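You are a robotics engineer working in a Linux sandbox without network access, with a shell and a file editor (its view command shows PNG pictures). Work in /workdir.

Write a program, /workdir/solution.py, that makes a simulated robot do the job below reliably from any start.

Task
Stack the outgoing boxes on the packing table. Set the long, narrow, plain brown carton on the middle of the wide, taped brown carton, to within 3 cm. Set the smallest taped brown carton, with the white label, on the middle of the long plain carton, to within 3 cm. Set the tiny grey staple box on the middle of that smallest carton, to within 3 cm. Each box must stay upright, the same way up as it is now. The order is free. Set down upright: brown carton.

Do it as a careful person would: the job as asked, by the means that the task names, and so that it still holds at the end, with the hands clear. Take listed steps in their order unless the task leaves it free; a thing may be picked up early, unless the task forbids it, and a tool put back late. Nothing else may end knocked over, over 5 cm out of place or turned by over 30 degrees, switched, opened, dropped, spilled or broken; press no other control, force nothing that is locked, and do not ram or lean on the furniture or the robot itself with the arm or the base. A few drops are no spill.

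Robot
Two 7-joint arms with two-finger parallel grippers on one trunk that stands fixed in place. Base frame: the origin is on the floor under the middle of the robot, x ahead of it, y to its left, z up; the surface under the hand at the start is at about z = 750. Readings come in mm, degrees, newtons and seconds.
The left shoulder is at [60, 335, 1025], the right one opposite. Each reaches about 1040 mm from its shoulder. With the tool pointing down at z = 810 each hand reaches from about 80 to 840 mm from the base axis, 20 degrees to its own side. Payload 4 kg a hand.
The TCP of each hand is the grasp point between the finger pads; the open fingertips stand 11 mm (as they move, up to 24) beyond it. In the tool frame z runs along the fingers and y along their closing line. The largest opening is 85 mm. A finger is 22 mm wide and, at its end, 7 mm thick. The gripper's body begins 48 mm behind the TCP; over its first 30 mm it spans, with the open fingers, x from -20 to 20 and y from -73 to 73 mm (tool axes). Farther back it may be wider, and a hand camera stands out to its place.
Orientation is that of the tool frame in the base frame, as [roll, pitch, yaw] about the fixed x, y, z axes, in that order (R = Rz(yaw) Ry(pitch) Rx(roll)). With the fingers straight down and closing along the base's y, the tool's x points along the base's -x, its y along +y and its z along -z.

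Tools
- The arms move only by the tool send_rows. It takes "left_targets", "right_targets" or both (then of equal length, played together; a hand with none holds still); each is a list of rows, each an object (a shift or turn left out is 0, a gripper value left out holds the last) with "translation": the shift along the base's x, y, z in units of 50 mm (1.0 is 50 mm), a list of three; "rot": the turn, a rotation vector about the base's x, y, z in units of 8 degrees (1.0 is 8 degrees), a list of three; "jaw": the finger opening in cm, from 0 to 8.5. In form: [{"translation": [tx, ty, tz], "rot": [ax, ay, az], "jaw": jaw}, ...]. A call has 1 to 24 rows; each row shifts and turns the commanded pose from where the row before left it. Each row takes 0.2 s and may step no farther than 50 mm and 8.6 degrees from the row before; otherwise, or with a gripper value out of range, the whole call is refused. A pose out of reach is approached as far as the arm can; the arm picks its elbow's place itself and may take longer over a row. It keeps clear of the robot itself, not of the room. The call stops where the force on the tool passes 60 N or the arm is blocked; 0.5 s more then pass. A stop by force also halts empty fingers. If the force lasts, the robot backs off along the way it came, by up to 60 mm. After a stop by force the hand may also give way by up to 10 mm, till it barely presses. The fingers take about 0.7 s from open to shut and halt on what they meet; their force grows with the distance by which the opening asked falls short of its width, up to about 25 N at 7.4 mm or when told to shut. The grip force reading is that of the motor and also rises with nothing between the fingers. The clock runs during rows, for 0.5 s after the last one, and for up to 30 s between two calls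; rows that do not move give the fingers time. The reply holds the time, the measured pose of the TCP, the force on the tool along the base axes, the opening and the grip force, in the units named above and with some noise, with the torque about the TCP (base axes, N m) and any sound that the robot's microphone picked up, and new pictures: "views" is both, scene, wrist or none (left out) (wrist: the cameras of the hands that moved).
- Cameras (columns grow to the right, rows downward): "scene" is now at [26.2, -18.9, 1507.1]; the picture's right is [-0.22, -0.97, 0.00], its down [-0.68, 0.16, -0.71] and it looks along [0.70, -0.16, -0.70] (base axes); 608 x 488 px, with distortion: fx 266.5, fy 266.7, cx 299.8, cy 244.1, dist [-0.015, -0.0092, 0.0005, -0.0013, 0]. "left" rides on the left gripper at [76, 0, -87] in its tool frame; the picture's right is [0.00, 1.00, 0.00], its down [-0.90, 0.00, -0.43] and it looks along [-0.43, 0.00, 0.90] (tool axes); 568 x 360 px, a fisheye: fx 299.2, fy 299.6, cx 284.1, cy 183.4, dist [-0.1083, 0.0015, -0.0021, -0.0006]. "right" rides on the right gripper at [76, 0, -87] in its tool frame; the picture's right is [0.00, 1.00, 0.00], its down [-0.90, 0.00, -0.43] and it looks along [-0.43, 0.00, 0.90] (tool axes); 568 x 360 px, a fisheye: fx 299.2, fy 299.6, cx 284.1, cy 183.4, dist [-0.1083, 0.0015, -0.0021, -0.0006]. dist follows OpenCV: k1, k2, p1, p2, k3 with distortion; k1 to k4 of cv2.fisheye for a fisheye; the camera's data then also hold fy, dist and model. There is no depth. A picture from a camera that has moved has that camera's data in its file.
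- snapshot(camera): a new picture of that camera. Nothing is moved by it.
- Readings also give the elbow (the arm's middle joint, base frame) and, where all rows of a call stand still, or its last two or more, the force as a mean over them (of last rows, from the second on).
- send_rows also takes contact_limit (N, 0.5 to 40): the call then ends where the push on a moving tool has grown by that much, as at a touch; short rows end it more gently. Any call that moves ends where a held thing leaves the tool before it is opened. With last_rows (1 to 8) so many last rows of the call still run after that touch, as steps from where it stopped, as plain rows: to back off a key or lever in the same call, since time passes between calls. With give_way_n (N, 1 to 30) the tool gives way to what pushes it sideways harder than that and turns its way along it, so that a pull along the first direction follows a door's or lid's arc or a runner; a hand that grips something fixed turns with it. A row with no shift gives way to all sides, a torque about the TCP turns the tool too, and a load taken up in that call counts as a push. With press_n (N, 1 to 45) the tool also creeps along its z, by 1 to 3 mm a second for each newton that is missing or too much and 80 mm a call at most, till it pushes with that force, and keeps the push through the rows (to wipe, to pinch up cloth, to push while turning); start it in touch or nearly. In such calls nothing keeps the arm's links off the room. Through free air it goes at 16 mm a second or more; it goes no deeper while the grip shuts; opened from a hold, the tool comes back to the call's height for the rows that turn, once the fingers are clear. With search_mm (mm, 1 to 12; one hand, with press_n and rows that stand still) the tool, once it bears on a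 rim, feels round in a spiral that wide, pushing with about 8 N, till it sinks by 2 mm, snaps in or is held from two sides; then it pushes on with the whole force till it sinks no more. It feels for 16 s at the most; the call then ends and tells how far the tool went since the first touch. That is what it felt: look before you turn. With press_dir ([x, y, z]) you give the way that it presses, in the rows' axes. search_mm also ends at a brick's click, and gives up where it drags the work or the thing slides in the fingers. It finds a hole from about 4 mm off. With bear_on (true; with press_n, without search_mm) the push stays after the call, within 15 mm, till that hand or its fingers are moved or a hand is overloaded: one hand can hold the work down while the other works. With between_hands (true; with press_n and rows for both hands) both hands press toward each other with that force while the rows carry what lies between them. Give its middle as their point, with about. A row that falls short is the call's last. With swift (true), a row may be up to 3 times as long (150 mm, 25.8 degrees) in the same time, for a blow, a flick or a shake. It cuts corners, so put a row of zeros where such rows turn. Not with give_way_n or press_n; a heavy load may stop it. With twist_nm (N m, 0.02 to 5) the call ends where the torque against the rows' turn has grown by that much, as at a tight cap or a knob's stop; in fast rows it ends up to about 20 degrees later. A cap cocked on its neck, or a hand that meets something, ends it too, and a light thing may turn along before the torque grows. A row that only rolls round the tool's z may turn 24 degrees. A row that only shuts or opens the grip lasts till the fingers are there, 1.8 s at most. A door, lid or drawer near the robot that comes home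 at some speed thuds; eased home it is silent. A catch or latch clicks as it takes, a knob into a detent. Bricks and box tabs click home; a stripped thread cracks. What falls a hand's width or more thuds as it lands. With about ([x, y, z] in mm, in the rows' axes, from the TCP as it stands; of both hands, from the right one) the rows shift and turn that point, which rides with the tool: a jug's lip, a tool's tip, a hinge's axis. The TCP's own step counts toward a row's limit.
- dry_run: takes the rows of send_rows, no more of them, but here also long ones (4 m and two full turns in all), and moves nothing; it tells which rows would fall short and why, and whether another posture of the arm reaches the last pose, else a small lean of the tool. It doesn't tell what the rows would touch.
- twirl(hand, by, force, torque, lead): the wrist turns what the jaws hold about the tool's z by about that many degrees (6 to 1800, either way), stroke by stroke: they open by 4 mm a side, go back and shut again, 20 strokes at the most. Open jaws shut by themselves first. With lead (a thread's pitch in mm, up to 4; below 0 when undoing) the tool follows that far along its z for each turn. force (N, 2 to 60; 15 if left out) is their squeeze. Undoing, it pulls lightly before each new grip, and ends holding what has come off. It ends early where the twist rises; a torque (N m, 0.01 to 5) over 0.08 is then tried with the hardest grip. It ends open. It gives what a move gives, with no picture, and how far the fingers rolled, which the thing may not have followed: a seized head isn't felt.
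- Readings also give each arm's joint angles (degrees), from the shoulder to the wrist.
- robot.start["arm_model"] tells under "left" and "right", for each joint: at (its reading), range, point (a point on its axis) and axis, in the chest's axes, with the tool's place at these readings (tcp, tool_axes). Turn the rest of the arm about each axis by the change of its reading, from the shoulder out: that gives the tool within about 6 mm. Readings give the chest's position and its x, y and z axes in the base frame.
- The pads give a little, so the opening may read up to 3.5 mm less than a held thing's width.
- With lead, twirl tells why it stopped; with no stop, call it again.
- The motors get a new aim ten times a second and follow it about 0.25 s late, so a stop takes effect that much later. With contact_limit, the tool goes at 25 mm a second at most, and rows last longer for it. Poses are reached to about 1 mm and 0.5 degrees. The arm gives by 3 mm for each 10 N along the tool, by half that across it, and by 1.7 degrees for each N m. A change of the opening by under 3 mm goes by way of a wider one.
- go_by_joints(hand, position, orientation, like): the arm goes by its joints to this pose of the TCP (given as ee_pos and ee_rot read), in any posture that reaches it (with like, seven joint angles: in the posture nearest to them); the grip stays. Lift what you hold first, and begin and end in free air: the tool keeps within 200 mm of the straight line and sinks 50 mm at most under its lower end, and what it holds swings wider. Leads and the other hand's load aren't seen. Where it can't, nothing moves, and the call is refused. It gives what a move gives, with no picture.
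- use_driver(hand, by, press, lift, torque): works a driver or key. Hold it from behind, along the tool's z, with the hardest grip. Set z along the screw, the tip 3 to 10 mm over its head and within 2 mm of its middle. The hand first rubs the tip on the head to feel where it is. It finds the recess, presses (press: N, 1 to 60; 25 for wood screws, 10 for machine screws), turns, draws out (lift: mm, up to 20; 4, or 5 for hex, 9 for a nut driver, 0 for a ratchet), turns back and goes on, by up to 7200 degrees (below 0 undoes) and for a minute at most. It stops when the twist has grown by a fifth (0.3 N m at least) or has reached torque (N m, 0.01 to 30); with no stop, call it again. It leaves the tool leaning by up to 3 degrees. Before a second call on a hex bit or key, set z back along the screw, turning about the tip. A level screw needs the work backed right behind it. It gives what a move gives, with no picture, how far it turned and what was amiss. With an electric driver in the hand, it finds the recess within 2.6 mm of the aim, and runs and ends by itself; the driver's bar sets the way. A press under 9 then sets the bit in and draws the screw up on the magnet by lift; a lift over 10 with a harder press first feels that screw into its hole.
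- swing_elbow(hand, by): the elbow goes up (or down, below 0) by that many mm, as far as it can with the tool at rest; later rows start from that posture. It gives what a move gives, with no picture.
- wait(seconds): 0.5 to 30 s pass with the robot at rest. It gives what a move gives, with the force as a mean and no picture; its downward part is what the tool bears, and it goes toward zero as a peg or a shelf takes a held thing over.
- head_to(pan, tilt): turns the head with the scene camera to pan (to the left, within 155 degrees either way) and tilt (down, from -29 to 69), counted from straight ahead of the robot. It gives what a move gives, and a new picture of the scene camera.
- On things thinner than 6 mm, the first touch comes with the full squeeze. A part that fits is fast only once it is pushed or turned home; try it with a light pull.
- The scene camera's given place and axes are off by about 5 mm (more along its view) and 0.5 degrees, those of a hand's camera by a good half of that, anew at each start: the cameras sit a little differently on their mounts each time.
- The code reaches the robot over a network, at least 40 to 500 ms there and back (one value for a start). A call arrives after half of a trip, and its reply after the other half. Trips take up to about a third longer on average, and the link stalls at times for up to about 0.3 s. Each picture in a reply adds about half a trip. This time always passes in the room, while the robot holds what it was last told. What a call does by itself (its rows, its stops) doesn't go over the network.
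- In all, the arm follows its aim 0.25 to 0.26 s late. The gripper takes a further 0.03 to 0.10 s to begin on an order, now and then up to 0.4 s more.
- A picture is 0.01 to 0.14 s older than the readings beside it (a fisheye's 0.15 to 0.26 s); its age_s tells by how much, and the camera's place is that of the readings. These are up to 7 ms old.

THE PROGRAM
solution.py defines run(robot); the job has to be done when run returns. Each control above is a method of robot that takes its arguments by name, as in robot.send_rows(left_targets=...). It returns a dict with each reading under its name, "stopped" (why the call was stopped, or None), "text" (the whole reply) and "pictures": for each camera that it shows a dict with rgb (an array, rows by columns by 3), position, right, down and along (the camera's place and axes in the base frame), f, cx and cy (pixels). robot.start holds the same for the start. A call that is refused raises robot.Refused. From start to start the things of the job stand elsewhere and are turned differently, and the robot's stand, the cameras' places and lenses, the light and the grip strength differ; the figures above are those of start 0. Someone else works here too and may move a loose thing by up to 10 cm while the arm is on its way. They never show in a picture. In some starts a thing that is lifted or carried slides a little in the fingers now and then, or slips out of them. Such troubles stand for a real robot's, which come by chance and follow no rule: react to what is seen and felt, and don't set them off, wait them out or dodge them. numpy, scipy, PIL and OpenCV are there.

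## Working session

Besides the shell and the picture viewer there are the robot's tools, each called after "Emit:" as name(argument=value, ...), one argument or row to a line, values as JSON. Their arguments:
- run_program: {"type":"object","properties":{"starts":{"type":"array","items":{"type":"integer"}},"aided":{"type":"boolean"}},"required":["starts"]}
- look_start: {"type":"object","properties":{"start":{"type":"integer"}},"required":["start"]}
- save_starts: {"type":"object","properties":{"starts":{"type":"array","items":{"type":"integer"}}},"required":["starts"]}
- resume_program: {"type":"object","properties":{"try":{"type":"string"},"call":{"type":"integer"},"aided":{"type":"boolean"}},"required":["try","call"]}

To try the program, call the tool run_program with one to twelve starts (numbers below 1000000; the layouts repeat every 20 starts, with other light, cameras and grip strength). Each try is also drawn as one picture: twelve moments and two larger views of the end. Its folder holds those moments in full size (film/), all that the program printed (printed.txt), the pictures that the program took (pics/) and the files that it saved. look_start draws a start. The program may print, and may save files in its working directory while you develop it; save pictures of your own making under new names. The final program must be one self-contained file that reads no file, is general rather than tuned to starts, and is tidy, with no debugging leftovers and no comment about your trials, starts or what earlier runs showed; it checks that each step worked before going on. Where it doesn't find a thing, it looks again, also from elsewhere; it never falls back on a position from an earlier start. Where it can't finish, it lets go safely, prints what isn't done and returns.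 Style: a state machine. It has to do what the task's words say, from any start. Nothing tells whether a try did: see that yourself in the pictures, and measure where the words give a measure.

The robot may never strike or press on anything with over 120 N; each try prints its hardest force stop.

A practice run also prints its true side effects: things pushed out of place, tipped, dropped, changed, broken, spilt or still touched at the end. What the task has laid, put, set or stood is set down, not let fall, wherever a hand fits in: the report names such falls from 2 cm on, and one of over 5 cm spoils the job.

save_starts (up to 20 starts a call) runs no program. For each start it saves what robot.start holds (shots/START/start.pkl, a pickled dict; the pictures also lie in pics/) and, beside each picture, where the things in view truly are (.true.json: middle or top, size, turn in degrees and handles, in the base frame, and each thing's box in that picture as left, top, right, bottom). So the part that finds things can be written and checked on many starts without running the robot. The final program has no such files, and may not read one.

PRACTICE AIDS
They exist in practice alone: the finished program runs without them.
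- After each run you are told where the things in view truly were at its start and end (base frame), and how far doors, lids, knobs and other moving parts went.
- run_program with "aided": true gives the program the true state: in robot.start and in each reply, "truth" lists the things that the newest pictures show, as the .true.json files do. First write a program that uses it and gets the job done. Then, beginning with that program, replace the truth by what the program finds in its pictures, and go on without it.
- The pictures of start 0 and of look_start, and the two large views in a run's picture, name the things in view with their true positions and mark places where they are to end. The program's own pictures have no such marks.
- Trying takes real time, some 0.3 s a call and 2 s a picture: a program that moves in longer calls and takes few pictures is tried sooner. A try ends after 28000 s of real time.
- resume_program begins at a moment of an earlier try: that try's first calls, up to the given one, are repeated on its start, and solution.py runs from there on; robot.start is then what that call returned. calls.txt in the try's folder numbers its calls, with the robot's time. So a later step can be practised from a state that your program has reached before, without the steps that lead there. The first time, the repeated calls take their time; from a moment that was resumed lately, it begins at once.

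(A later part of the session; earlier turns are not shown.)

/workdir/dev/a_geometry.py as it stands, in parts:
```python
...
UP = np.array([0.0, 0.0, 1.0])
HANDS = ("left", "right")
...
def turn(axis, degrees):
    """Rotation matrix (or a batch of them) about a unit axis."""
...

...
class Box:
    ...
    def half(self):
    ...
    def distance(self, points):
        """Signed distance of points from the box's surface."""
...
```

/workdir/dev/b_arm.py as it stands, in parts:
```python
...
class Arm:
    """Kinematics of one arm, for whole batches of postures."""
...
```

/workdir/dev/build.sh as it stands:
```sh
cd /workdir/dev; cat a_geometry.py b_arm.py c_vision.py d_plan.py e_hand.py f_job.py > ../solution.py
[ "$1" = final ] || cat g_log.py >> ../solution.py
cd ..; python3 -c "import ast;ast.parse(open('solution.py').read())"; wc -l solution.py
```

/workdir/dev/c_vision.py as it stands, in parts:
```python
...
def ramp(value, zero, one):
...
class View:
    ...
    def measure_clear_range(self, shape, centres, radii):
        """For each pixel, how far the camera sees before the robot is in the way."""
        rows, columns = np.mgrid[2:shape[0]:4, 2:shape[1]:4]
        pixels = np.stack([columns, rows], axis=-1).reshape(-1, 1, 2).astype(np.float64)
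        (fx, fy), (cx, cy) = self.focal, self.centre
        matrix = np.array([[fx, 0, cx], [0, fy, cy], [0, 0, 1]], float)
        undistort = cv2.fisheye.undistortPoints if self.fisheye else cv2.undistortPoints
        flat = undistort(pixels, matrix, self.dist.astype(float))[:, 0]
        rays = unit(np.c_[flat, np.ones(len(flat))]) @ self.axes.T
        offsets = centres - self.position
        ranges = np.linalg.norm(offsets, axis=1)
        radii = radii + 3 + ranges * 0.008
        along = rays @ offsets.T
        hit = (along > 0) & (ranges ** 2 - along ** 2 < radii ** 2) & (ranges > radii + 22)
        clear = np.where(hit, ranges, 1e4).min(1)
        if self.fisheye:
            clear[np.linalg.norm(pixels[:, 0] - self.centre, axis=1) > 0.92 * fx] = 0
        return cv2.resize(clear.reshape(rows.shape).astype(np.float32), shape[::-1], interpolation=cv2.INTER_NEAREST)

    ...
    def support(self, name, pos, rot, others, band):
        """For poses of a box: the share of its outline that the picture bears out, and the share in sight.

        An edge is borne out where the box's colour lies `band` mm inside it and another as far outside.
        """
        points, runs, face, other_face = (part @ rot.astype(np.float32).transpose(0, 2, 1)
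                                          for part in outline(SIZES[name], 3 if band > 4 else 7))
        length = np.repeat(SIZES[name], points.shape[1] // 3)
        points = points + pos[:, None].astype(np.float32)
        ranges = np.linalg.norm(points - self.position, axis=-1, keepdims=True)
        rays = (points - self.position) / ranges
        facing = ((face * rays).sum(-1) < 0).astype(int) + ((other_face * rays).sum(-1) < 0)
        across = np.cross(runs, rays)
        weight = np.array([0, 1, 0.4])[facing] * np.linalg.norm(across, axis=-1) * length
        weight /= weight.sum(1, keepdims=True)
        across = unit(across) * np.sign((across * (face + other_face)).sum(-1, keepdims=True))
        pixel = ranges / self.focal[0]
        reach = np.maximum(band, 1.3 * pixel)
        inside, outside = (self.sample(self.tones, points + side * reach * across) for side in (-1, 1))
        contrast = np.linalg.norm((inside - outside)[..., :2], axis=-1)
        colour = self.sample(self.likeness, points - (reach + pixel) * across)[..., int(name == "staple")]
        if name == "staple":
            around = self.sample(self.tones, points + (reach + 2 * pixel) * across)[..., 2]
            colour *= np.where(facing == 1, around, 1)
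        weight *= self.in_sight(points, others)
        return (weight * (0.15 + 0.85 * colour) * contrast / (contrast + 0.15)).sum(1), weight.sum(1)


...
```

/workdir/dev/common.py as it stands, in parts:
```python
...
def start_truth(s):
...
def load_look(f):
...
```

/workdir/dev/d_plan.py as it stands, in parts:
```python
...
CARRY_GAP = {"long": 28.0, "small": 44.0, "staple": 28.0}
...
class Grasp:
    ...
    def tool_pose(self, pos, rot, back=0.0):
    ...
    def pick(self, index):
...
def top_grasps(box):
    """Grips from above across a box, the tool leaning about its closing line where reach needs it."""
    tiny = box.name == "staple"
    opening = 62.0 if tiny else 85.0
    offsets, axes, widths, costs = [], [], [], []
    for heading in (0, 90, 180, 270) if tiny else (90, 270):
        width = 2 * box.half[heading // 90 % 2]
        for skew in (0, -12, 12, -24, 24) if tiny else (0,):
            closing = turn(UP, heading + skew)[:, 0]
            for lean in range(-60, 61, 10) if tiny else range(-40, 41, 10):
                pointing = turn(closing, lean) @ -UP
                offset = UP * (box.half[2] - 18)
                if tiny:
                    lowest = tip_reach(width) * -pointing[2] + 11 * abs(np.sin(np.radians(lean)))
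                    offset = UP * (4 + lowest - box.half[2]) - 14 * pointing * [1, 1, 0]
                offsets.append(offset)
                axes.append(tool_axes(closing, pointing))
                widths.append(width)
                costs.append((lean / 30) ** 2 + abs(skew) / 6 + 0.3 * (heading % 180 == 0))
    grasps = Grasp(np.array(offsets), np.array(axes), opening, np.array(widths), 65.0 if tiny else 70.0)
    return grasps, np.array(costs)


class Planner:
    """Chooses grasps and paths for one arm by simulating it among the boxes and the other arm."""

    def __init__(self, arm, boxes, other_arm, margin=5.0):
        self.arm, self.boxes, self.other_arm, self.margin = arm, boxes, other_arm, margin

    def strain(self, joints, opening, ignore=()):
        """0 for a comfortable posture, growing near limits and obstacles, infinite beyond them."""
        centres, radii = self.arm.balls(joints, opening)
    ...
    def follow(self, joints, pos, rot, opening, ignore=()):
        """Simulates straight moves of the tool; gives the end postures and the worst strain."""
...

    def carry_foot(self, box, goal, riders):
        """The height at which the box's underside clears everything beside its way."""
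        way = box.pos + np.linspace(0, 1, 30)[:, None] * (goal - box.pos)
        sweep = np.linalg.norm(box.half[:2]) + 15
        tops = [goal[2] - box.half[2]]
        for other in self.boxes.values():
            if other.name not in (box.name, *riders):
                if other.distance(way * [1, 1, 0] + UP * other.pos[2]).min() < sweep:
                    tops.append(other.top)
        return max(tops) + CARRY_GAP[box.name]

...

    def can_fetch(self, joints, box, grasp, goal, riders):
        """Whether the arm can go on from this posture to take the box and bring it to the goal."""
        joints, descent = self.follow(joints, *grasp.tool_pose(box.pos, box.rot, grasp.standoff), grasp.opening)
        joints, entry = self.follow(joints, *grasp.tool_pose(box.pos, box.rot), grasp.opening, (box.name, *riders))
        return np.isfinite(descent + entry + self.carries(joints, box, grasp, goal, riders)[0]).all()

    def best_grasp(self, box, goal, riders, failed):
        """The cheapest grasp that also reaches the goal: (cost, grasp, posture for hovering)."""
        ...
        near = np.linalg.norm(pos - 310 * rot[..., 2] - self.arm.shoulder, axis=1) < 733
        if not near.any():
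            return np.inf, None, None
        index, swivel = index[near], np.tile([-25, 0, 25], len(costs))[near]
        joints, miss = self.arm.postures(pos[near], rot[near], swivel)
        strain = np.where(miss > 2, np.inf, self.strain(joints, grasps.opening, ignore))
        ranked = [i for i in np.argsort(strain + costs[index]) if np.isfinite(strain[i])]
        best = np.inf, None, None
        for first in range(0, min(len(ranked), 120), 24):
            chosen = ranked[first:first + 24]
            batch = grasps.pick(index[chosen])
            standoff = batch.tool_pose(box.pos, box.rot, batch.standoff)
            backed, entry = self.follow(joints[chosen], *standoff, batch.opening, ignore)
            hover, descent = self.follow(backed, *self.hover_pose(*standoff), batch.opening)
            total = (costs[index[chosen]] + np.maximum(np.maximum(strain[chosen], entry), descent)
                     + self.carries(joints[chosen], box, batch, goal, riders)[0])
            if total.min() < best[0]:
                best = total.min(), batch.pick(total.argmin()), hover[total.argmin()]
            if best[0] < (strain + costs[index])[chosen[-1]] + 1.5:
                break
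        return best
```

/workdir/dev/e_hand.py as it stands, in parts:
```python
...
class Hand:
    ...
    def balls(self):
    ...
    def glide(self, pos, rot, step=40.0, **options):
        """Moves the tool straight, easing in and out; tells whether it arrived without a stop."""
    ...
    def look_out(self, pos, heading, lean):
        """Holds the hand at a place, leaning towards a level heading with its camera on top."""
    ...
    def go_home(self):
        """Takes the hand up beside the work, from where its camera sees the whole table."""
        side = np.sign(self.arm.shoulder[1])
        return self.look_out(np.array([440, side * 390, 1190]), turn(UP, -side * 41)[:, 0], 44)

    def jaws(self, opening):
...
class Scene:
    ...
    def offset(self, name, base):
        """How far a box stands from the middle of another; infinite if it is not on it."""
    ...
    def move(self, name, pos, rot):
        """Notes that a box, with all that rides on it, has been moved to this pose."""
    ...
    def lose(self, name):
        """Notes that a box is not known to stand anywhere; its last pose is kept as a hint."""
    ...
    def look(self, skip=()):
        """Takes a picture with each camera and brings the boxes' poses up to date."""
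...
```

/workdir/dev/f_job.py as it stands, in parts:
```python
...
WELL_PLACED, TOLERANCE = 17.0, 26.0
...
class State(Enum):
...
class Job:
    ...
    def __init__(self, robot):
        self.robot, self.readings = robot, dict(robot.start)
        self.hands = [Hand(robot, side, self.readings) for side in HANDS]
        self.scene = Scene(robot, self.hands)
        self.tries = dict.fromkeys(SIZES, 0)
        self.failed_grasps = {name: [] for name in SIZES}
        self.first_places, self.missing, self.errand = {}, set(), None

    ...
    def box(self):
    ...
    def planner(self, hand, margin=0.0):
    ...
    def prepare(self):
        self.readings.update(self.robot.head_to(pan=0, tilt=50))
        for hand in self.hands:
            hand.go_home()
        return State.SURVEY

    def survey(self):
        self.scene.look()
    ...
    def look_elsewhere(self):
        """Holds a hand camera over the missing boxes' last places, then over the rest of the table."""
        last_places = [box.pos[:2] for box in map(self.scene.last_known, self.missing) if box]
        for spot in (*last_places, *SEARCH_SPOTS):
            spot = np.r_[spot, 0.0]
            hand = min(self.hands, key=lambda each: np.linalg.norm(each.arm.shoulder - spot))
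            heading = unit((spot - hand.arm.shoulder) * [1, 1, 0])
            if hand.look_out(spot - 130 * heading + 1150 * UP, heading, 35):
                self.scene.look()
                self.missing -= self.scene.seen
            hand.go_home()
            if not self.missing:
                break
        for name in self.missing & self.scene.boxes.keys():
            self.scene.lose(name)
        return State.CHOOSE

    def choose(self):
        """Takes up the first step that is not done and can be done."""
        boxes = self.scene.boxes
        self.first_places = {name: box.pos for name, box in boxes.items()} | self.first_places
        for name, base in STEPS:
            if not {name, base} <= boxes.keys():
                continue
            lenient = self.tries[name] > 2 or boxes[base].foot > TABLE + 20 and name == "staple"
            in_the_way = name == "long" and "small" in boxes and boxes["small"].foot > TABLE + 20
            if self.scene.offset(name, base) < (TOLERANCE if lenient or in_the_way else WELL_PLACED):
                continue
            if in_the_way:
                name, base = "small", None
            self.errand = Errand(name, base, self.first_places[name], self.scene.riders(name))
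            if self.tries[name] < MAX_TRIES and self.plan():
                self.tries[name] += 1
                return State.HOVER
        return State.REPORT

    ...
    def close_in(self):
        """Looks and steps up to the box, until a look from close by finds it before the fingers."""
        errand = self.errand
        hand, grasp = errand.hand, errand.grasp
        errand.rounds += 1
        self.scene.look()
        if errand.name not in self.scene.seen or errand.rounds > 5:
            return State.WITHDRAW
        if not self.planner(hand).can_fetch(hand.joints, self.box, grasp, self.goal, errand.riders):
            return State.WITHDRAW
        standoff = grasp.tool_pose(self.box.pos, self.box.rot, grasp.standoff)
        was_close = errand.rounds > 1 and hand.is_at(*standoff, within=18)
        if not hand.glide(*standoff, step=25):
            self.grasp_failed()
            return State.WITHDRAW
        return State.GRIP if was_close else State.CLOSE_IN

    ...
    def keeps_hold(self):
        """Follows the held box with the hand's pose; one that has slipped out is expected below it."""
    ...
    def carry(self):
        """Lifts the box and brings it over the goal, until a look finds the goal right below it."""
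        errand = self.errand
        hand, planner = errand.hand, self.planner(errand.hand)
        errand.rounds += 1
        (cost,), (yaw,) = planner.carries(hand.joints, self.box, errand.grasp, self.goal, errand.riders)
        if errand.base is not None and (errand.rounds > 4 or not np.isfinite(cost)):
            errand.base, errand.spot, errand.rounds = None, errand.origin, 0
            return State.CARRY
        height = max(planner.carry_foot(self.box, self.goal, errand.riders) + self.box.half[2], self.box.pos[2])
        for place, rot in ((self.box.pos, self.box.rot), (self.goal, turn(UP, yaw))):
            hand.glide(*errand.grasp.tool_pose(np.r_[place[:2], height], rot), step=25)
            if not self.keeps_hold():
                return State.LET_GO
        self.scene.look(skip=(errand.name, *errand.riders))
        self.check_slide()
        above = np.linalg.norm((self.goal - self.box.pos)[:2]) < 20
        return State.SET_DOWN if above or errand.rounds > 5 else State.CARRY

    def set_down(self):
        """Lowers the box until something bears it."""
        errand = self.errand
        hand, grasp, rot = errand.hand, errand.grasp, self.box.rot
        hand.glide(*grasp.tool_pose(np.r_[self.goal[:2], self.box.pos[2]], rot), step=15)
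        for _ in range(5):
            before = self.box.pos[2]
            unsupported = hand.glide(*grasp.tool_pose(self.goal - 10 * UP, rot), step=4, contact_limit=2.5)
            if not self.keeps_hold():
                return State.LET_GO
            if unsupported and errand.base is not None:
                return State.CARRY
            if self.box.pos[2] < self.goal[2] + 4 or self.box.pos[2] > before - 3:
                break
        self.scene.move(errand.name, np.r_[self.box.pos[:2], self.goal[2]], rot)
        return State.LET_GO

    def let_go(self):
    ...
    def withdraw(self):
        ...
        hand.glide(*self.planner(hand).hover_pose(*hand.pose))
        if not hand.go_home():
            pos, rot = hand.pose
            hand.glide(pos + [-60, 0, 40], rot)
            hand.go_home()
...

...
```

View /workdir/runs/009_start14/film.png

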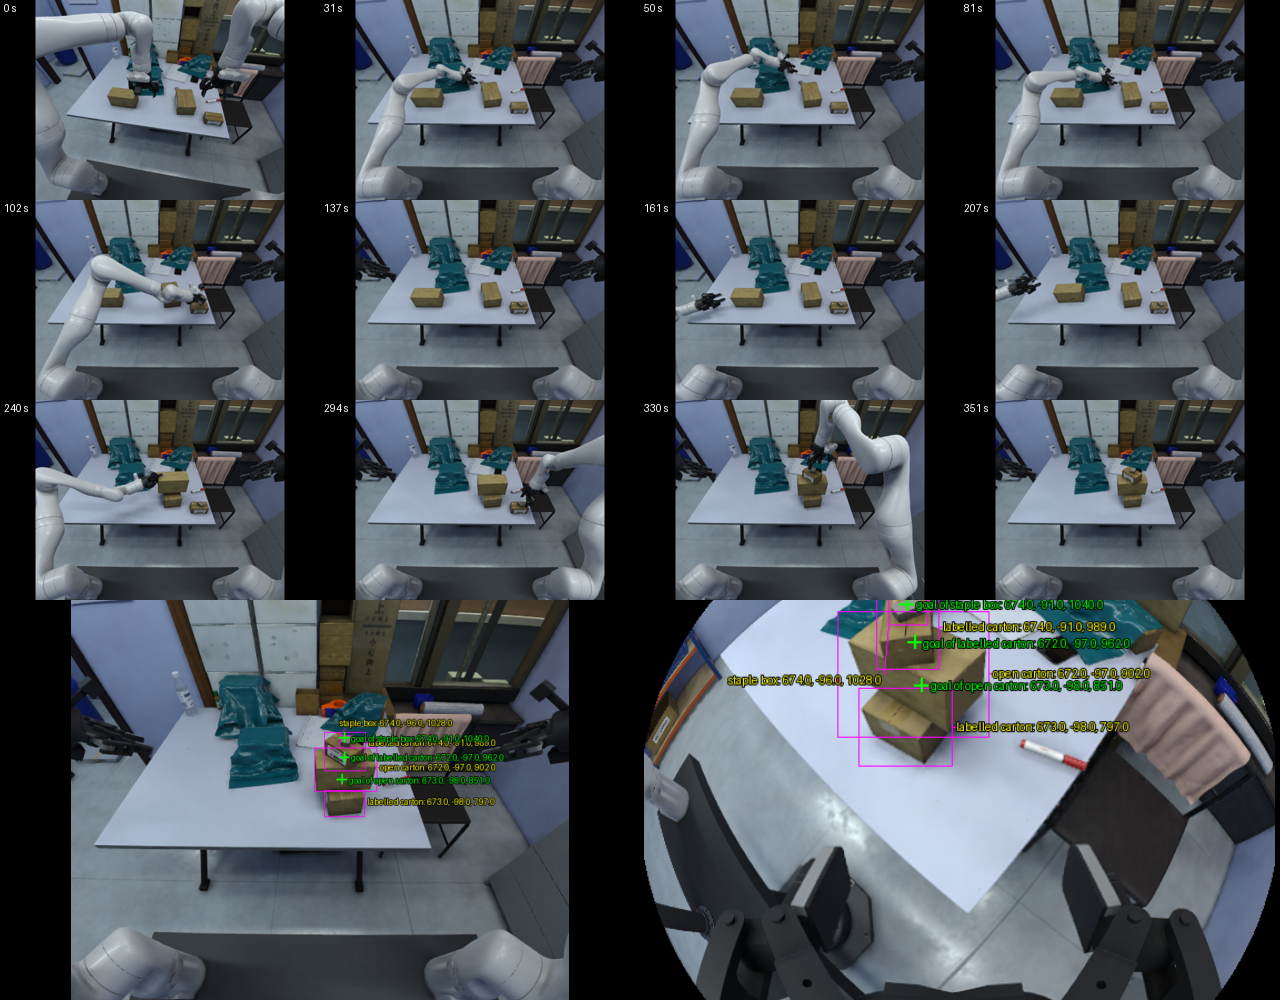

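```bash
cd /workdir; python3 - <<'EOF'
s=open('dev/c_vision.py').read()
s=s.replace("weight /= weight.sum(1, keepdims=True)","weight /= weight.sum(1, keepdims=True) + 1e-6")
open('dev/c_vision.py','w').write(s)

s=open('dev/d_plan.py').read()
s=s.replace("for skew in (0, -12, 12, -24, 24) if tiny else (0,):","for skew in (0, -11, 11, -22, 22, -33, 33) if tiny else (0,):")
s=s.replace("for lean in range(-60, 61, 10) if tiny else range(-40, 41, 10):","for lean in range(-60, 61, 5) if tiny else range(-40, 41, 5):")
a=s.index("    def carry_foot("); b=s.index("    def can_fetch(")
s=s[:a]+'''    def routes(self, box, goal, riders):
        """Ways to the goal, each as a cost and a point on it at carrying height.

        One is straight. The staple box may also go round the cartons, so that it never hangs over an edge.
        """
        others = [other for other in self.boxes.values() if other.name not in (box.name, *riders)]
        shares = [(0.5, 0.5, 0)]
        if box.name == "staple":
            shares += [(x, y, 0) for x in np.linspace(0, 1, 9) for y in np.linspace(0, 1, 9)]
        routes = []
        for via in box.pos + np.array(shares) * (goal - box.pos):
            way = np.concatenate([np.linspace(box.pos, via, 20), np.linspace(via, goal, 20)]) * [1, 1, 0]
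            strides, foot, cost = np.linalg.norm(np.gradient(way, axis=0), axis=1), goal[2] - box.half[2], 0.0
            for other in others:
                apart = other.distance(way + UP * other.pos[2])
                if apart.min() < np.linalg.norm(box.half[:2]) + 15:
                    foot = max(foot, other.top)
                if box.name == "staple" and apart[-1] > 0:
                    cost += strides @ ramp(apart, 75, 35) / 60
            height = max(foot + CARRY_GAP[box.name] + box.half[2], box.pos[2])
            routes.append((cost + strides.sum() / 200, np.r_[via[:2], height]))
        least, via = min(routes, key=lambda route: route[0])
        detour = routes[0][0] - least
        return [(0.0, via), (detour, routes[0][1])] if detour > 0.1 else [(0.0, routes[0][1])]

    def carries(self, joints, box, grasp, goal, riders):
        """For each posture holding the box, its best way to the goal: cost, turn and point on the way."""
        swings = np.arange(-165, 181, 15)
        count, ignore = len(joints), (box.name, *riders)
        index, turns = np.repeat(np.arange(count), len(swings)), np.tile(swings, count)
        routes, costs = self.routes(box, goal, riders), []
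        for extra, via in routes:
            raised = grasp.tool_pose(np.r_[box.pos[:2], via[2]], box.rot)
            at, cost = (part[index] for part in self.follow(joints, *raised, grasp.opening, ignore))
            for pos, share, back in ((via, 0.5, 0), (np.r_[goal[:2], via[2]], 1, 0), (goal, 1, 0), (goal, 1, 1)):
                pose = grasp.pick(index).tool_pose(pos, turn(UP, share * turns) @ box.rot, back * grasp.standoff)
                at, strain = self.follow(at, *pose, grasp.opening, ignore)
                cost = np.maximum(cost, strain)
            costs.append((cost + extra + np.abs(turns) / 120).reshape(count, -1))
        costs = np.hstack(costs)
        route, swing = np.divmod(costs.argmin(1), len(swings))
        return costs.min(1), swings[swing], [routes[each][1] for each in route]

'''+s[b:]
open('dev/d_plan.py','w').write(s)

s=open('dev/f_job.py').read()
a=s.index("        (cost,), (yaw,) = planner.carries"); b=s.index("        self.scene.look(skip=")
s=s[:a]+'''        (cost,), (swing,), (via,) = planner.carries(hand.joints, self.box, errand.grasp, self.goal, errand.riders)
        if errand.base is not None and (errand.rounds > 4 or not np.isfinite(cost)):
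            errand.base, errand.spot, errand.rounds = None, errand.origin, 0
            return State.CARRY
        start = self.box
        for place, share in ((start.pos, 0), (via, 0.5), (self.goal, 1)):
            pose = errand.grasp.tool_pose(np.r_[place[:2], via[2]], turn(UP, share * swing) @ start.rot)
            hand.glide(*pose, step=25)
            if not self.keeps_hold():
                return State.LET_GO
'''+s[b:]
s=s.replace("if not hand.glide(*standoff, step=25):","if not hand.glide(*standoff, step=25, contact_limit=10):")
a=s.index("        if not hand.go_home():\n            pos"); b=s.index("        return State.SURVEY\n\n    def report")
s=s[:a]+"        hand.go_home()\n"+s[b:]
open('dev/f_job.py','w').write(s)

s=open('dev/e_hand.py').read()
s=s.replace('''        return self.look_out(np.array([440, side * 390, 1190]), turn(UP, -side * 41)[:, 0], 44)
''','''        home = np.array([440, side * 390, 1200])
        for _ in range(5):
            if self.look_out(home, turn(UP, -side * 41)[:, 0], 48):
                break
            pos, rot = self.pose
            self.glide(pos + (home - pos) * [0.2, 0.2, 0.5], rot, contact_limit=10)
''')
open('dev/e_hand.py','w').write(s)
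EOF
cat > dev/t7.py <<'EOF'
exec(open('dev/common.py').read())
d=load_look('runs/010_start14/look_00.pkl')
A={h:Arm(d['arm_model'][h],[0,0,1024.8],np.eye(3)) for h in HANDS}
rng=np.random.default_rng(int(sys.argv[1]))
for s in range(int(sys.argv[1]),20,2):
    B=start_truth(s)
    for b in B.values(): b.pos=b.pos+np.r_[rng.normal(0,4,2),0]
    line='%2d'%s; t=time.time(); res=[]
    for h,o in (HANDS,HANDS[::-1]):
        c,r=A[o].balls([d[o+'_joint angles']],85); P=Planner(A[h],B,(c[0],r),5)
        goal=np.r_[B['small'].pos[:2],819]
        cost,g,q=P.best_grasp(B['staple'],goal,[],[])
        line+=' | %s %.1f'%(h,cost)
        if g: R=B['staple'].rot@g.axes; line+=' lean %.0f skew %.0f w%.0f'%(np.degrees(np.arccos(-R[2,2])),(np.degrees(np.arctan2(g.axes[1,1],g.axes[0,1]))+45)%90-45,g.width)
    print(line,[(round(c,1),v.round().tolist()) for c,v in P.routes(B['staple'],goal,[])],'t%.1f'%(time.time()-t),flush=True)
EOF
export OMP_NUM_THREADS=1 OPENBLAS_NUM_THREADS=1; (python3 dev/t7.py 0 > /tmp/a.txt & python3 dev/t7.py 1 > /tmp/b.txt; wait); sort -n /tmp/a.txt /tmp/b.txt | sed 's/np.float64//g'
```

```text
 0 | left 10.5 lean 40 skew -22 w30 | right 3.9 lean 20 skew 0 w30 [(0.0, [678.0, -217.0, 847.0]), ((1.1), [631.0, -200.0, 847.0])] t9.0
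 1 | left 4.1 lean 25 skew -0 w30 | right 3.7 lean 20 skew -0 w30 [(0.0, [636.0, -179.0, 847.0])] t6.0
 2 | left 4.8 lean 35 skew 0 w30 | right 5.9 lean 40 skew 0 w30 [(0.0, [664.0, -243.0, 847.0]), ((1.7), [664.0, -162.0, 882.0])] t18.1
 3 | left 4.6 lean 25 skew 0 w40 | right 4.4 lean 25 skew 0 w30 [(0.0, [660.0, -163.0, 847.0]), ((1.8), [615.0, -122.0, 882.0])] t17.5
 4 | left 6.2 lean 40 skew 0 w40 | right 5.4 lean 30 skew 0 w40 [(0.0, [695.0, -270.0, 847.0]), ((2.5), [643.0, -203.0, 882.0])] t17.7
 5 | left 4.7 lean 30 skew 0 w30 | right 4.7 lean 20 skew 0 w40 [(0.0, [610.0, -196.0, 847.0]), ((1.4), [610.0, -139.0, 882.0])] t20.8
 6 | left 5.7 lean 35 skew 0 w40 | right 3.6 lean 15 skew -0 w30 [(0.0, [639.0, -245.0, 847.0])] t11.2
 7 | left 4.0 lean 25 skew -0 w30 | right 4.2 lean 15 skew 0 w40 [(0.0, [644.0, -168.0, 847.0]), ((1.8), [612.0, -113.0, 882.0])] t13.4
 8 | left 3.6 lean 15 skew -0 w30 | right 4.1 lean 20 skew -0 w30 [(0.0, [461.0, -8.0, 901.0]), ((0.6), [583.0, -72.0, 882.0])] t12.3
 9 | left 11.4 lean 10 skew 11 w30 | right 7.6 lean 5 skew 11 w30 [(0.0, [664.0, -98.0, 847.0]), ((1.0), [586.0, -134.0, 882.0])] t17.5
10 | left 5.7 lean 15 skew 0 w30 | right 4.5 lean 15 skew 0 w30 [(0.0, [718.0, -113.0, 847.0]), ((2.6), [616.0, -80.0, 882.0])] t8.4
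11 | left 5.2 lean 40 skew 0 w30 | right 4.3 lean 30 skew 0 w30 [(0.0, [689.0, -220.0, 847.0])] t4.9
12 | left 3.6 lean 15 skew 0 w30 | right 4.2 lean 15 skew 0 w40 [(0.0, [604.0, -108.0, 847.0]), ((2.8), [569.0, -53.0, 882.0])] t18.7
13 | left 4.5 lean 20 skew 0 w40 | right 6.2 lean 20 skew -0 w30 [(0.0, [480.0, 88.0, 847.0]), ((4.1), [591.0, -30.0, 882.0])] t15.8
14 | left 13.6 lean 50 skew 0 w40 | right 8.4 lean 30 skew 0 w30 [(0.0, [861.0, -207.0, 847.0]), ((3.3), [708.0, -173.0, 882.0])] t9.4
15 | left 12.4 lean 30 skew 0 w40 | right 6.9 lean 35 skew -0 w30 [(0.0, [775.0, -130.0, 847.0]), ((1.2), [641.0, -115.0, 882.0])] t8.9
16 | left 9.2 lean 50 skew 11 w30 | right 5.3 lean 35 skew 0 w40 [(0.0, [751.0, -200.0, 847.0]), ((0.5), [706.0, -200.0, 847.0])] t10.7
17 | left inf | right 6.3 lean 10 skew -0 w30 [(0.0, [776.0, -286.0, 847.0]), ((1.7), [678.0, -255.0, 882.0])] t3.3
18 | left 5.6 lean 35 skew 0 w40 | right 4.1 lean 10 skew 0 w40 [(0.0, [592.0, -237.0, 847.0])] t10.6
19 | left 9.1 lean 25 skew -0 w30 | right 5.7 lean 20 skew -0 w30 [(0.0, [744.0, -151.0, 847.0]), ((0.8), [624.0, -171.0, 847.0])] t5.3
```

```bash
cd /workdir; python3 - <<'EOF'
s=open('dev/d_plan.py').read()
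a=s.index("    def routes("); b=s.index("    def can_fetch(")
s=s[:a]+'''    def routes(self, box, goal, riders):
        """Ways to the goal, each as an extra cost and the point at carrying height that it heads for first.

        One is straight. The staple box may also go round the cartons, so as not to hang over an edge.
        """
        others = [other for other in self.boxes.values() if other.name not in (box.name, *riders)]
        shares = np.linspace(1, 0, 9 if box.name == "staple" else 1)
        routes = []
        for via in box.pos + np.array([(x, y, 0) for x in shares for y in shares]) * (goal - box.pos):
            way = np.concatenate([np.linspace(box.pos, via, 30), np.linspace(via, goal, 30)]) * [1, 1, 0]
            strides = np.linalg.norm(np.diff(way, axis=0), axis=1)
            foot, exposed = goal[2] - box.half[2], 0.0
            for other in others:
                apart = other.distance(way[1:] + UP * other.pos[2])
                if apart.min() < np.linalg.norm(box.half[:2]) + 15:
                    foot = max(foot, other.top)
                if apart[-1] > 0:
                    exposed += strides @ ramp(apart, 75, 35)
            height = max(foot + CARRY_GAP[box.name] + box.half[2], box.pos[2])
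            routes.append((strides.sum() / 200 + (exposed + height) / 60, np.r_[via[:2], height]))
        (straight, above), (least, via) = routes[0], min(routes, key=lambda route: route[0])
        return [(0.0, via), (straight - least, above)] if least < straight - 0.3 else [(0.0, above)]

    def carries(self, joints, box, grasp, goal, riders):
        """For each posture holding the box, its best way to the goal: cost, turn and point on the way."""
        swings = np.arange(-165, 181, 15)
        count, ignore = len(joints), (box.name, *riders)
        index, turns = np.repeat(np.arange(count), len(swings)), np.tile(swings, count)
        routes, costs = self.routes(box, goal, riders), []
        for extra, via in routes:
            raised, *onward = waypoints(box.pos, via, goal)
            lifted = self.follow(joints, *grasp.tool_pose(raised[0], box.rot), grasp.opening, ignore)
            at, cost = (part[index] for part in lifted)
            for pos, share, back in [(*point, 0) for point in onward] + [(goal, 1, 0), (goal, 1, grasp.standoff)]:
                pose = grasp.pick(index).tool_pose(pos, turn(UP, share * turns) @ box.rot, back)
                at, strain = self.follow(at, *pose, grasp.opening, ignore)
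                cost = np.maximum(cost, strain)
            costs.append((cost + extra + np.abs(turns) / 120).reshape(count, -1))
        costs = np.hstack(costs)
        route, swing = np.divmod(costs.argmin(1), len(swings))
        return costs.min(1), swings[swing], [routes[each][1] for each in route]

'''+s[b:]
s=s.replace('''class Planner:''','''def waypoints(start, via, goal):
    """The corners of a way at carrying height, each with the share of the way that lies behind it."""
    start, goal = np.r_[start[:2], via[2]], np.r_[goal[:2], via[2]]
    first, second = np.linalg.norm(via - start), np.linalg.norm(goal - via)
    return [(start, 0.0), *([(via, first / (first + second))] if second > 1 else []), (goal, 1.0)]


class Planner:''')
s=s.replace('''        for first in range(0, min(len(ranked), 120), 24):
            chosen = ranked[first:first + 24]''','''        for first in range(0, min(len(ranked), 240), 16):
            chosen = ranked[first:first + 16]''')
s=s.replace('''            if best[0] < (strain + costs[index])[chosen[-1]] + 1.5:''','''            if best[0] < min(strain[chosen[-1]] + costs[index[chosen[-1]]] + 1.5 + first / 20, 1e3):''')
s=s.replace('''            if best[0] < min(strain[chosen[-1]] + costs[index[chosen[-1]]] + 1.5 + first / 20, 1e3):''','''            if best[0] < strain[chosen[-1]] + costs[index[chosen[-1]]] + 1.5 + first / 20:''')
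open('dev/d_plan.py','w').write(s)

s=open('dev/f_job.py').read()
a=s.index("        for place, share in ((start.pos, 0)"); b=s.index("            if not self.keeps_hold():\n                return State.LET_GO\n        self.scene.look(skip")
s=s[:a]+'''        for pos, share in waypoints(start.pos, via, self.goal):
            hand.glide(*errand.grasp.tool_pose(pos, turn(UP, share * swing) @ start.rot), step=35)
'''+s[b:]
s=s.replace("self.first_places, self.missing, self.errand = {}, set(), None","self.first_places, self.missing, self.fallen, self.errand = {}, set(), set(), None")
s=s.replace('''            self.scene.lose(name)
        return False''','''            self.scene.lose(name)
        self.fallen.add(self.errand.name)
        return False''')
s=s.replace('''        self.scene.move(errand.name, np.r_[self.box.pos[:2], self.goal[2]], rot)
''','''        self.scene.move(errand.name, np.r_[self.box.pos[:2], self.goal[2]], rot)
        self.fallen.discard(errand.name)
''')
s=s.replace('''            if self.scene.offset(name, base) < (TOLERANCE if lenient or in_the_way else WELL_PLACED):''','''            limit = TOLERANCE if lenient or in_the_way else WELL_PLACED
            if self.scene.offset(name, base) < limit and name not in self.fallen:''')
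open('dev/f_job.py','w').write(s)
EOF
sh dev/build.sh; export OMP_NUM_THREADS=1 OPENBLAS_NUM_THREADS=1; (python3 dev/t7.py 0 > /tmp/a.txt & python3 dev/t7.py 1 > /tmp/b.txt; wait); sort -n /tmp/a.txt /tmp/b.txt | sed 's/np.float64//g' | cut -c1-170 | sed -n '1p;3p;9p;10p;14,18p'
```

```text
1121 solution.py
 0 | left 10.5 lean 40 skew -22 w30 | right 3.9 lean 20 skew 0 w30 [(0.0, [678.0, -217.0, 847.0]), ((1.1), [443.0, -217.0, 847.0])] t8.9
 2 | left 4.8 lean 35 skew 0 w30 | right 5.9 lean 40 skew 0 w30 [(0.0, [664.0, -243.0, 847.0]), ((2.3), [482.0, -270.0, 882.0])] t7.9
 8 | left 3.6 lean 15 skew -0 w30 | right 4.1 lean 20 skew -0 w30 [(0.0, [461.0, -8.0, 901.0]), ((0.3), [420.0, -202.0, 882.0])] t7.2
 9 | left 11.4 lean 10 skew 11 w30 | right 7.6 lean 5 skew 11 w30 [(0.0, [664.0, -98.0, 847.0]), ((1.5), [508.0, -279.0, 882.0])] t11.8
13 | left 4.5 lean 20 skew 0 w40 | right 6.2 lean 20 skew -0 w30 [(0.0, [480.0, 88.0, 847.0]), ((4.7), [443.0, -148.0, 882.0])] t8.5
14 | left 13.7 lean 50 skew 0 w40 | right 8.4 lean 30 skew 0 w30 [(0.0, [861.0, -207.0, 847.0]), ((3.9), [555.0, -311.0, 882.0])] t8.6
15 | left 12.7 lean 30 skew 0 w40 | right 6.9 lean 35 skew -0 w30 [(0.0, [775.0, -130.0, 847.0]), ((1.8), [461.0, -130.0, 882.0])] t7.5
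16 | left 9.2 lean 50 skew 11 w30 | right 5.3 lean 35 skew 0 w40 [(0.0, [751.0, -200.0, 847.0]), ((0.5), [526.0, -332.0, 847.0])] t9.1
17 | left inf | right 6.3 lean 10 skew -0 w30 [(0.0, [776.0, -286.0, 847.0]), ((2.3), [580.0, -378.0, 882.0])] t2.7
```

Emit:
run_program(
  starts=[34,54,29,35,36,37,33,28,27,23,26,39],
  aided=true,
)

```text
start 34: the program ran to its end; ended at 233 s after 99 calls; force stops 0; side effects: none; picture: runs/011_start34/film.png
truly, at the start (base frame, mm): open carton middle [625.0, 386.0, 807.0], turned -90.0 degrees; labelled carton middle [673.0, -98.0, 797.0], turned -172.0 degrees; labelled carton middle [557.0, -306.0, 780.0], turned -90.0 degrees; staple box middle [854.0, -33.0, 759.0], turned -150.0 degrees
truly, at the end (base frame, mm): open carton middle [676.0, -92.0, 902.0], turned -90.0 degrees; labelled carton middle [673.0, -98.0, 797.0], turned -172.0 degrees; labelled carton middle [670.0, -91.0, 989.0], turned -135.0 degrees; staple box middle [672.0, -88.0, 1028.0], turned 165.0 degrees
Done: the boxes are stacked.
stapleR longL smallR ['10', '5', '3']

start 54: the program ran to its end; ended at 240 s after 99 calls; force stops 0; side effects: none; picture: runs/011_start54/film.png
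truly, at the start (base frame, mm): open carton middle [625.0, 386.0, 807.0], turned -90.0 degrees; labelled carton middle [673.0, -98.0, 797.0], turned -172.0 degrees; labelled carton middle [557.0, -306.0, 780.0], turned -90.0 degrees; staple box middle [854.0, -33.0, 759.0], turned -150.0 degrees
truly, at the end (base frame, mm): open carton middle [672.0, -93.0, 902.0], turned -90.0 degrees; labelled carton middle [672.0, -98.0, 797.0], turned -172.0 degrees; labelled carton middle [682.0, -87.0, 989.0], turned -120.0 degrees; staple box middle [684.0, -87.0, 1028.0], turned -180.0 degrees
Done: the boxes are stacked.
stapleR longL smallR ['2', '5', '11']

start 29: the program ran to its end; ended at 272 s after 99 calls; force stops 0; side effects: none; picture: runs/011_start29/film.png
truly, at the start (base frame, mm): open carton middle [484.0, 321.0, 807.0], turned -90.0 degrees; labelled carton middle [538.0, 57.0, 797.0], turned 91.0 degrees; labelled carton middle [510.0, -272.0, 780.0], turned -90.0 degrees; staple box middle [663.0, 10.0, 759.0], turned -21.0 degrees; marker pen middle [660.0, -350.0, 759.0], turned -70.0 degrees
truly, at the end (base frame, mm): open carton middle [540.0, 58.0, 902.0], turned -90.0 degrees; labelled carton middle [538.0, 57.0, 797.0], turned 91.0 degrees; labelled carton middle [544.0, 60.0, 989.0], turned -105.0 degrees; staple box middle [542.0, 60.0, 1028.0], turned -25.0 degrees
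Done: the boxes are stacked.
stapleR longL smallR ['2', '1', '3']

start 35: the program ran to its end; ended at 278 s after 99 calls; force stops 0; side effects: none; picture: runs/011_start35/film.png
truly, at the start (base frame, mm): open carton middle [482.0, 391.0, 807.0], turned -90.0 degrees; labelled carton middle [639.0, -11.0, 797.0], turned -7.0 degrees; labelled carton middle [461.0, -131.0, 780.0], turned -90.0 degrees; staple box middle [824.0, -95.0, 759.0], turned -116.0 degrees
truly, at the end (base frame, mm): open carton middle [642.0, -10.0, 902.0], turned -90.0 degrees; labelled carton middle [639.0, -11.0, 797.0], turned -7.0 degrees; labelled carton middle [643.0, -9.0, 989.0], turned -105.0 degrees; staple box middle [644.0, -9.0, 1028.0], turned -132.0 degrees
Done: the boxes are stacked.
stapleR longL smallR ['3', '0', '2']

start 36: the program ran to its end; ended at 296 s after 122 calls; force stops 0; side effects: none; picture: runs/011_start36/film.png
truly, at the start (base frame, mm): open carton middle [497.0, 394.0, 807.0], turned -90.0 degrees; labelled carton middle [620.0, -71.0, 797.0], turned 10.0 degrees; labelled carton middle [523.0, -323.0, 780.0], turned -90.0 degrees; staple box middle [886.0, -71.0, 759.0], turned -63.0 degrees
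truly, at the end (base frame, mm): open carton middle [622.0, -71.0, 902.0], turned -88.0 degrees; labelled carton middle [620.0, -71.0, 797.0], turned 10.0 degrees; labelled carton middle [622.0, -66.0, 989.0], turned -120.0 degrees; staple box middle [622.0, -66.0, 1028.0], turned -92.0 degrees
Done: the boxes are stacked.
stapleR longL longL smallR ['2', '2', '1']

start 37: the program ran to its end; ended at 348 s after 122 calls; force stops 0; side effects: none; picture: runs/011_start37/film.png
truly, at the start (base frame, mm): open carton middle [479.0, 140.0, 807.0], turned -90.0 degrees; labelled carton middle [618.0, -171.0, 797.0], turned -167.0 degrees; labelled carton middle [587.0, -379.0, 780.0], turned -90.0 degrees
truly, at the end (base frame, mm): open carton middle [620.0, -171.0, 902.0], turned -89.0 degrees; labelled carton middle [618.0, -171.0, 797.0], turned -167.0 degrees; labelled carton middle [622.0, -178.0, 989.0], turned -90.0 degrees; staple box middle [620.0, -177.0, 1028.0], turned 26.0 degrees
Done: the boxes are stacked.
stapleR longL longL smallR ['4', '1', '8']

start 33: the program ran to its end; ended at 331 s after 125 calls; force stops 0; side effects: none; picture: runs/011_start33/film.png
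truly, at the start (base frame, mm): open carton middle [557.0, 382.0, 807.0], turned -90.0 degrees; labelled carton middle [633.0, -54.0, 797.0], turned 177.0 degrees; labelled carton middle [440.0, -146.0, 780.0], turned -90.0 degrees; staple box middle [735.0, 92.0, 759.0], turned 54.0 degrees
truly, at the end (base frame, mm): open carton middle [631.0, -52.0, 902.0], turned -90.0 degrees; labelled carton middle [633.0, -54.0, 797.0], turned 177.0 degrees; labelled carton middle [635.0, -54.0, 989.0], turned -105.0 degrees; staple box middle [633.0, -56.0, 1028.0], turned 39.0 degrees
Done: the boxes are stacked.
stapleL stapleL longL smallR ['1', '1', '1']

start 28: the program ran to its end; ended at 268 s after 100 calls; force stops 0; side effects: none; picture: runs/011_start28/film.png
truly, at the start (base frame, mm): open carton middle [572.0, 130.0, 807.0], turned -90.0 degrees; labelled carton middle [577.0, -167.0, 797.0], turned 86.0 degrees; labelled carton middle [423.0, -201.0, 780.0], turned -90.0 degrees; staple box middle [742.0, 51.0, 759.0], turned 5.0 degrees
truly, at the end (base frame, mm): open carton middle [579.0, -167.0, 902.0], turned -90.0 degrees; labelled carton middle [577.0, -167.0, 797.0], turned 86.0 degrees; labelled carton middle [580.0, -164.0, 989.0], turned -90.0 degrees; staple box middle [579.0, -163.0, 1028.0], turned 5.0 degrees
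Done: the boxes are stacked.
stapleL longL smallR ['2', '0', '1']

start 27: the program ran to its end; ended at 248 s after 99 calls; force stops 0; side effects: none; picture: runs/011_start27/film.png
truly, at the start (base frame, mm): open carton middle [453.0, 359.0, 807.0], turned -90.0 degrees; labelled carton middle [551.0, 10.0, 797.0], turned 82.0 degrees; labelled carton middle [480.0, -187.0, 780.0], turned -90.0 degrees; staple box middle [734.0, -35.0, 759.0], turned 111.0 degrees
truly, at the end (base frame, mm): open carton middle [553.0, 9.0, 902.0], turned -90.0 degrees; labelled carton middle [551.0, 10.0, 797.0], turned 82.0 degrees; labelled carton middle [551.0, 8.0, 989.0], turned -90.0 degrees; staple box middle [552.0, 7.0, 1028.0], turned 111.0 degrees
Done: the boxes are stacked.
stapleL longL smallR ['2', '6', '2']

start 23: the program ran to its end; ended at 250 s after 99 calls; force stops 0; side effects: none; picture: runs/011_start23/film.png
truly, at the start (base frame, mm): open carton middle [470.0, 221.0, 807.0], turned -90.0 degrees; labelled carton middle [540.0, 1.0, 797.0], turned -21.0 degrees; labelled carton middle [434.0, -286.0, 780.0], turned -90.0 degrees; staple box middle [800.0, 41.0, 759.0], turned 42.0 degrees
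truly, at the end (base frame, mm): open carton middle [541.0, 1.0, 902.0], turned -90.0 degrees; labelled carton middle [540.0, 1.0, 797.0], turned -21.0 degrees; labelled carton middle [544.0, 5.0, 989.0], turned -90.0 degrees; staple box middle [544.0, 4.0, 1028.0], turned 58.0 degrees
Done: the boxes are stacked.
stapleR longL smallR ['2', '1', '1']

start 26: the program ran to its end; ended at 244 s after 99 calls; force stops 0; side effects: none; picture: runs/011_start26/film.png
truly, at the start (base frame, mm): open carton middle [638.0, 416.0, 807.0], turned -90.0 degrees; labelled carton middle [563.0, 62.0, 797.0], turned -130.0 degrees; labelled carton middle [508.0, -347.0, 780.0], turned -90.0 degrees; staple box middle [776.0, -144.0, 759.0], turned 28.0 degrees
truly, at the end (base frame, mm): open carton middle [566.0, 64.0, 902.0], turned -90.0 degrees; labelled carton middle [563.0, 62.0, 797.0], turned -130.0 degrees; labelled carton middle [572.0, 69.0, 989.0], turned -105.0 degrees; staple box middle [572.0, 68.0, 1028.0], turned 12.0 degrees
Done: the boxes are stacked.
stapleR longL smallR ['4', '4', '1']

start 39: the program ran to its end; ended at 299 s after 124 calls; force stops 0; side effects: none; picture: runs/011_start39/film.png
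truly, at the start (base frame, mm): open carton middle [571.0, 451.0, 807.0], turned -90.0 degrees; labelled carton middle [609.0, -8.0, 797.0], turned 171.0 degrees; labelled carton middle [464.0, -243.0, 780.0], turned -90.0 degrees; staple box middle [785.0, -91.0, 759.0], turned -31.0 degrees
truly, at the end (base frame, mm): open carton middle [614.0, -4.0, 902.0], turned -92.0 degrees; labelled carton middle [609.0, -8.0, 797.0], turned 171.0 degrees; labelled carton middle [617.0, 0.0, 989.0], turned -120.0 degrees; staple box middle [618.0, -1.0, 1028.0], turned -61.0 degrees
Done: the boxes are stacked.
stapleR longL longL smallR ['2', '2', '5']
```

```bash
cd /workdir; python3 dev/events.py runs/011_*; p(){ echo "--- $1"; sed -n "$2p" runs/011_start$1/log.txt | cut -c1-170 | grep -v "^[A-Z].*[a-z] $" ; }; p 54 11,44; grep -n "true wide" runs/011_start54/log.txt
```

```text
===== runs/011_start23
===== runs/011_start26
===== runs/011_start27
===== runs/011_start28
===== runs/011_start29
===== runs/011_start33
  line 11 staple staple->small left pointing [0.27, -0.21, -0.94] closing [-0.61, -0.79, 0.0] | CLOSE_IN CLOSE_IN GRIP CARRY LET_GO WITHDRAW SURVEY CHOOSE
          67.5 send l [439.6, -132.5, 866.9] [-0.6, 0.0, 0.0] 33.4 0.2 stopped in row 9 (left hand): the held thing left the tool; the commanded pose is now the measured one heard: thud
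===== runs/011_start34
===== runs/011_start35
===== runs/011_start36
  line 47 long long->wide left pointing [0.5, -0.87, 0.0] closing [0.0, 0.0, 1.0] | CLOSE_IN CLOSE_IN GRIP LET_GO WITHDRAW SURVEY CHOOSE
===== runs/011_start37
  line 48 long long->wide left pointing [0.34, -0.94, 0.0] closing [0.0, 0.0, 1.0] | CLOSE_IN CLOSE_IN GRIP LET_GO WITHDRAW SURVEY CHOOSE
===== runs/011_start39
  line 47 long long->wide left pointing [0.49, -0.87, 0.0] closing [0.0, 0.0, 1.0] | CLOSE_IN CLOSE_IN GRIP CARRY LET_GO WITHDRAW SURVEY CHOOSE
===== runs/011_start54
--- 54
CHOOSE 
HOVER staple staple->small right pointing [0.37, 0.21, -0.91] closing [0.5, -0.86, 0.0]
    24.2 go_b r [803.3, -61.0, 973.4] [-0.1, -0.2, -0.2] 85.3 0.0  
    25.4 send r [803.5, -61.2, 974.1] [-1.0, -0.3, 0.1] 62.4 0.1  
   look 01 | wi [677. -99. 798.] y-172 q0.53 s9 e5 | lo [630. 385. 807.] y-90 q0.64 s7 e4 | sm [ 565. -313.  780.] y-88 q0.53 s11 e4 | st [853. -31. 759.] y-150 q0.56 s5 
    36.4 send r [824.5, -48.5, 838.2] [-0.2, 0.5, -0.3] 62.4 0.0  
   look 02 | wi [ 681. -103.  798.] y-172 q0.49 s11 e5 | lo [632. 385. 807.] y-90 q0.61 s8 e4 | sm [ 565. -313.  780.] y-88 q0.53 s11 e4 | st [853. -31. 759.] y-150 q0.54
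    42.5 send r [824.1, -48.4, 838.9] [0.1, 0.0, -0.2] 62.4 0.1  
    44.2 send r [832.0, -44.4, 820.7] [-0.9, 0.4, 0.3] 62.4 0.1  
    46.9 send r [847.9, -35.2, 779.7] [1.4, -0.2, 1.1] 62.4 0.1  
    48.8 send r [847.8, -35.1, 780.0] [0.5, 0.1, 0.3] 29.9 16.9  
    50.2 send r [848.0, -35.0, 780.0] [-0.1, -0.5, -1.0] 29.9 20.4  
    52.4 send r [848.3, -32.9, 866.9] [-0.3, 0.0, -0.5] 29.9 20.2  
      true staple [ 854.  -30.  846. -149.    0.]
    54.7 send r [848.1, -204.2, 867.3] [0.2, -0.5, -0.4] 29.9 20.2  
      true staple [ 854. -201.  846. -149.    0.]
    57.6 send r [555.7, -304.9, 867.7] [-1.0, 0.4, -0.3] 29.9 20.7  
      true staple [ 561. -302.  847. -149.    0.]
   look 03 | wi [ 678. -101.  798.] y-171 q0.50 s9 e5 | lo [632. 385. 807.] y-90 q0.61 s8 e4 | sm [ 558. -305.  780.] y-90 q0.61 s5 e2  cpu 4.4
    65.0 send r [553.3, -306.1, 867.3] [-0.8, 0.1, -1.1] 29.9 20.5  
    67.7 send r [552.5, -307.7, 839.8] [-0.3, 0.7, 0.7] 29.9 19.8 stopped in row 10 (right hand): the force on the tool changed by as much as was asked; the commanded pos
      true staple [ 558. -304.  819. -149.    0.]
    69.1 send r [553.7, -307.6, 840.0] [-0.8, -0.7, 0.5] 62.1 0.1  
    71.1 send r [530.5, -321.3, 899.6] [0.3, -0.5, -0.4] 62.1 0.0  
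   look 04 | wi [676. -98. 798.] y-171 q0.53 s8 e5 | lo [632. 385. 807.] y-90 q0.61 s8 e4 | sm [ 557. -304.  780.] y-90 q0.61 s4 e2 | st [ 557. -303.  819.] y-150 q0.49 s
    79.3 send r [517.3, -327.2, 974.3] [-1.3, 0.0, -0.2] 62.1 0.0  
    82.7 go_b r [439.6, -389.8, 1200.2] [0.0, -0.4, -0.4] 62.1 0.0  
4:      true wide [ 673.  -98.  797. -172.    0.]
```

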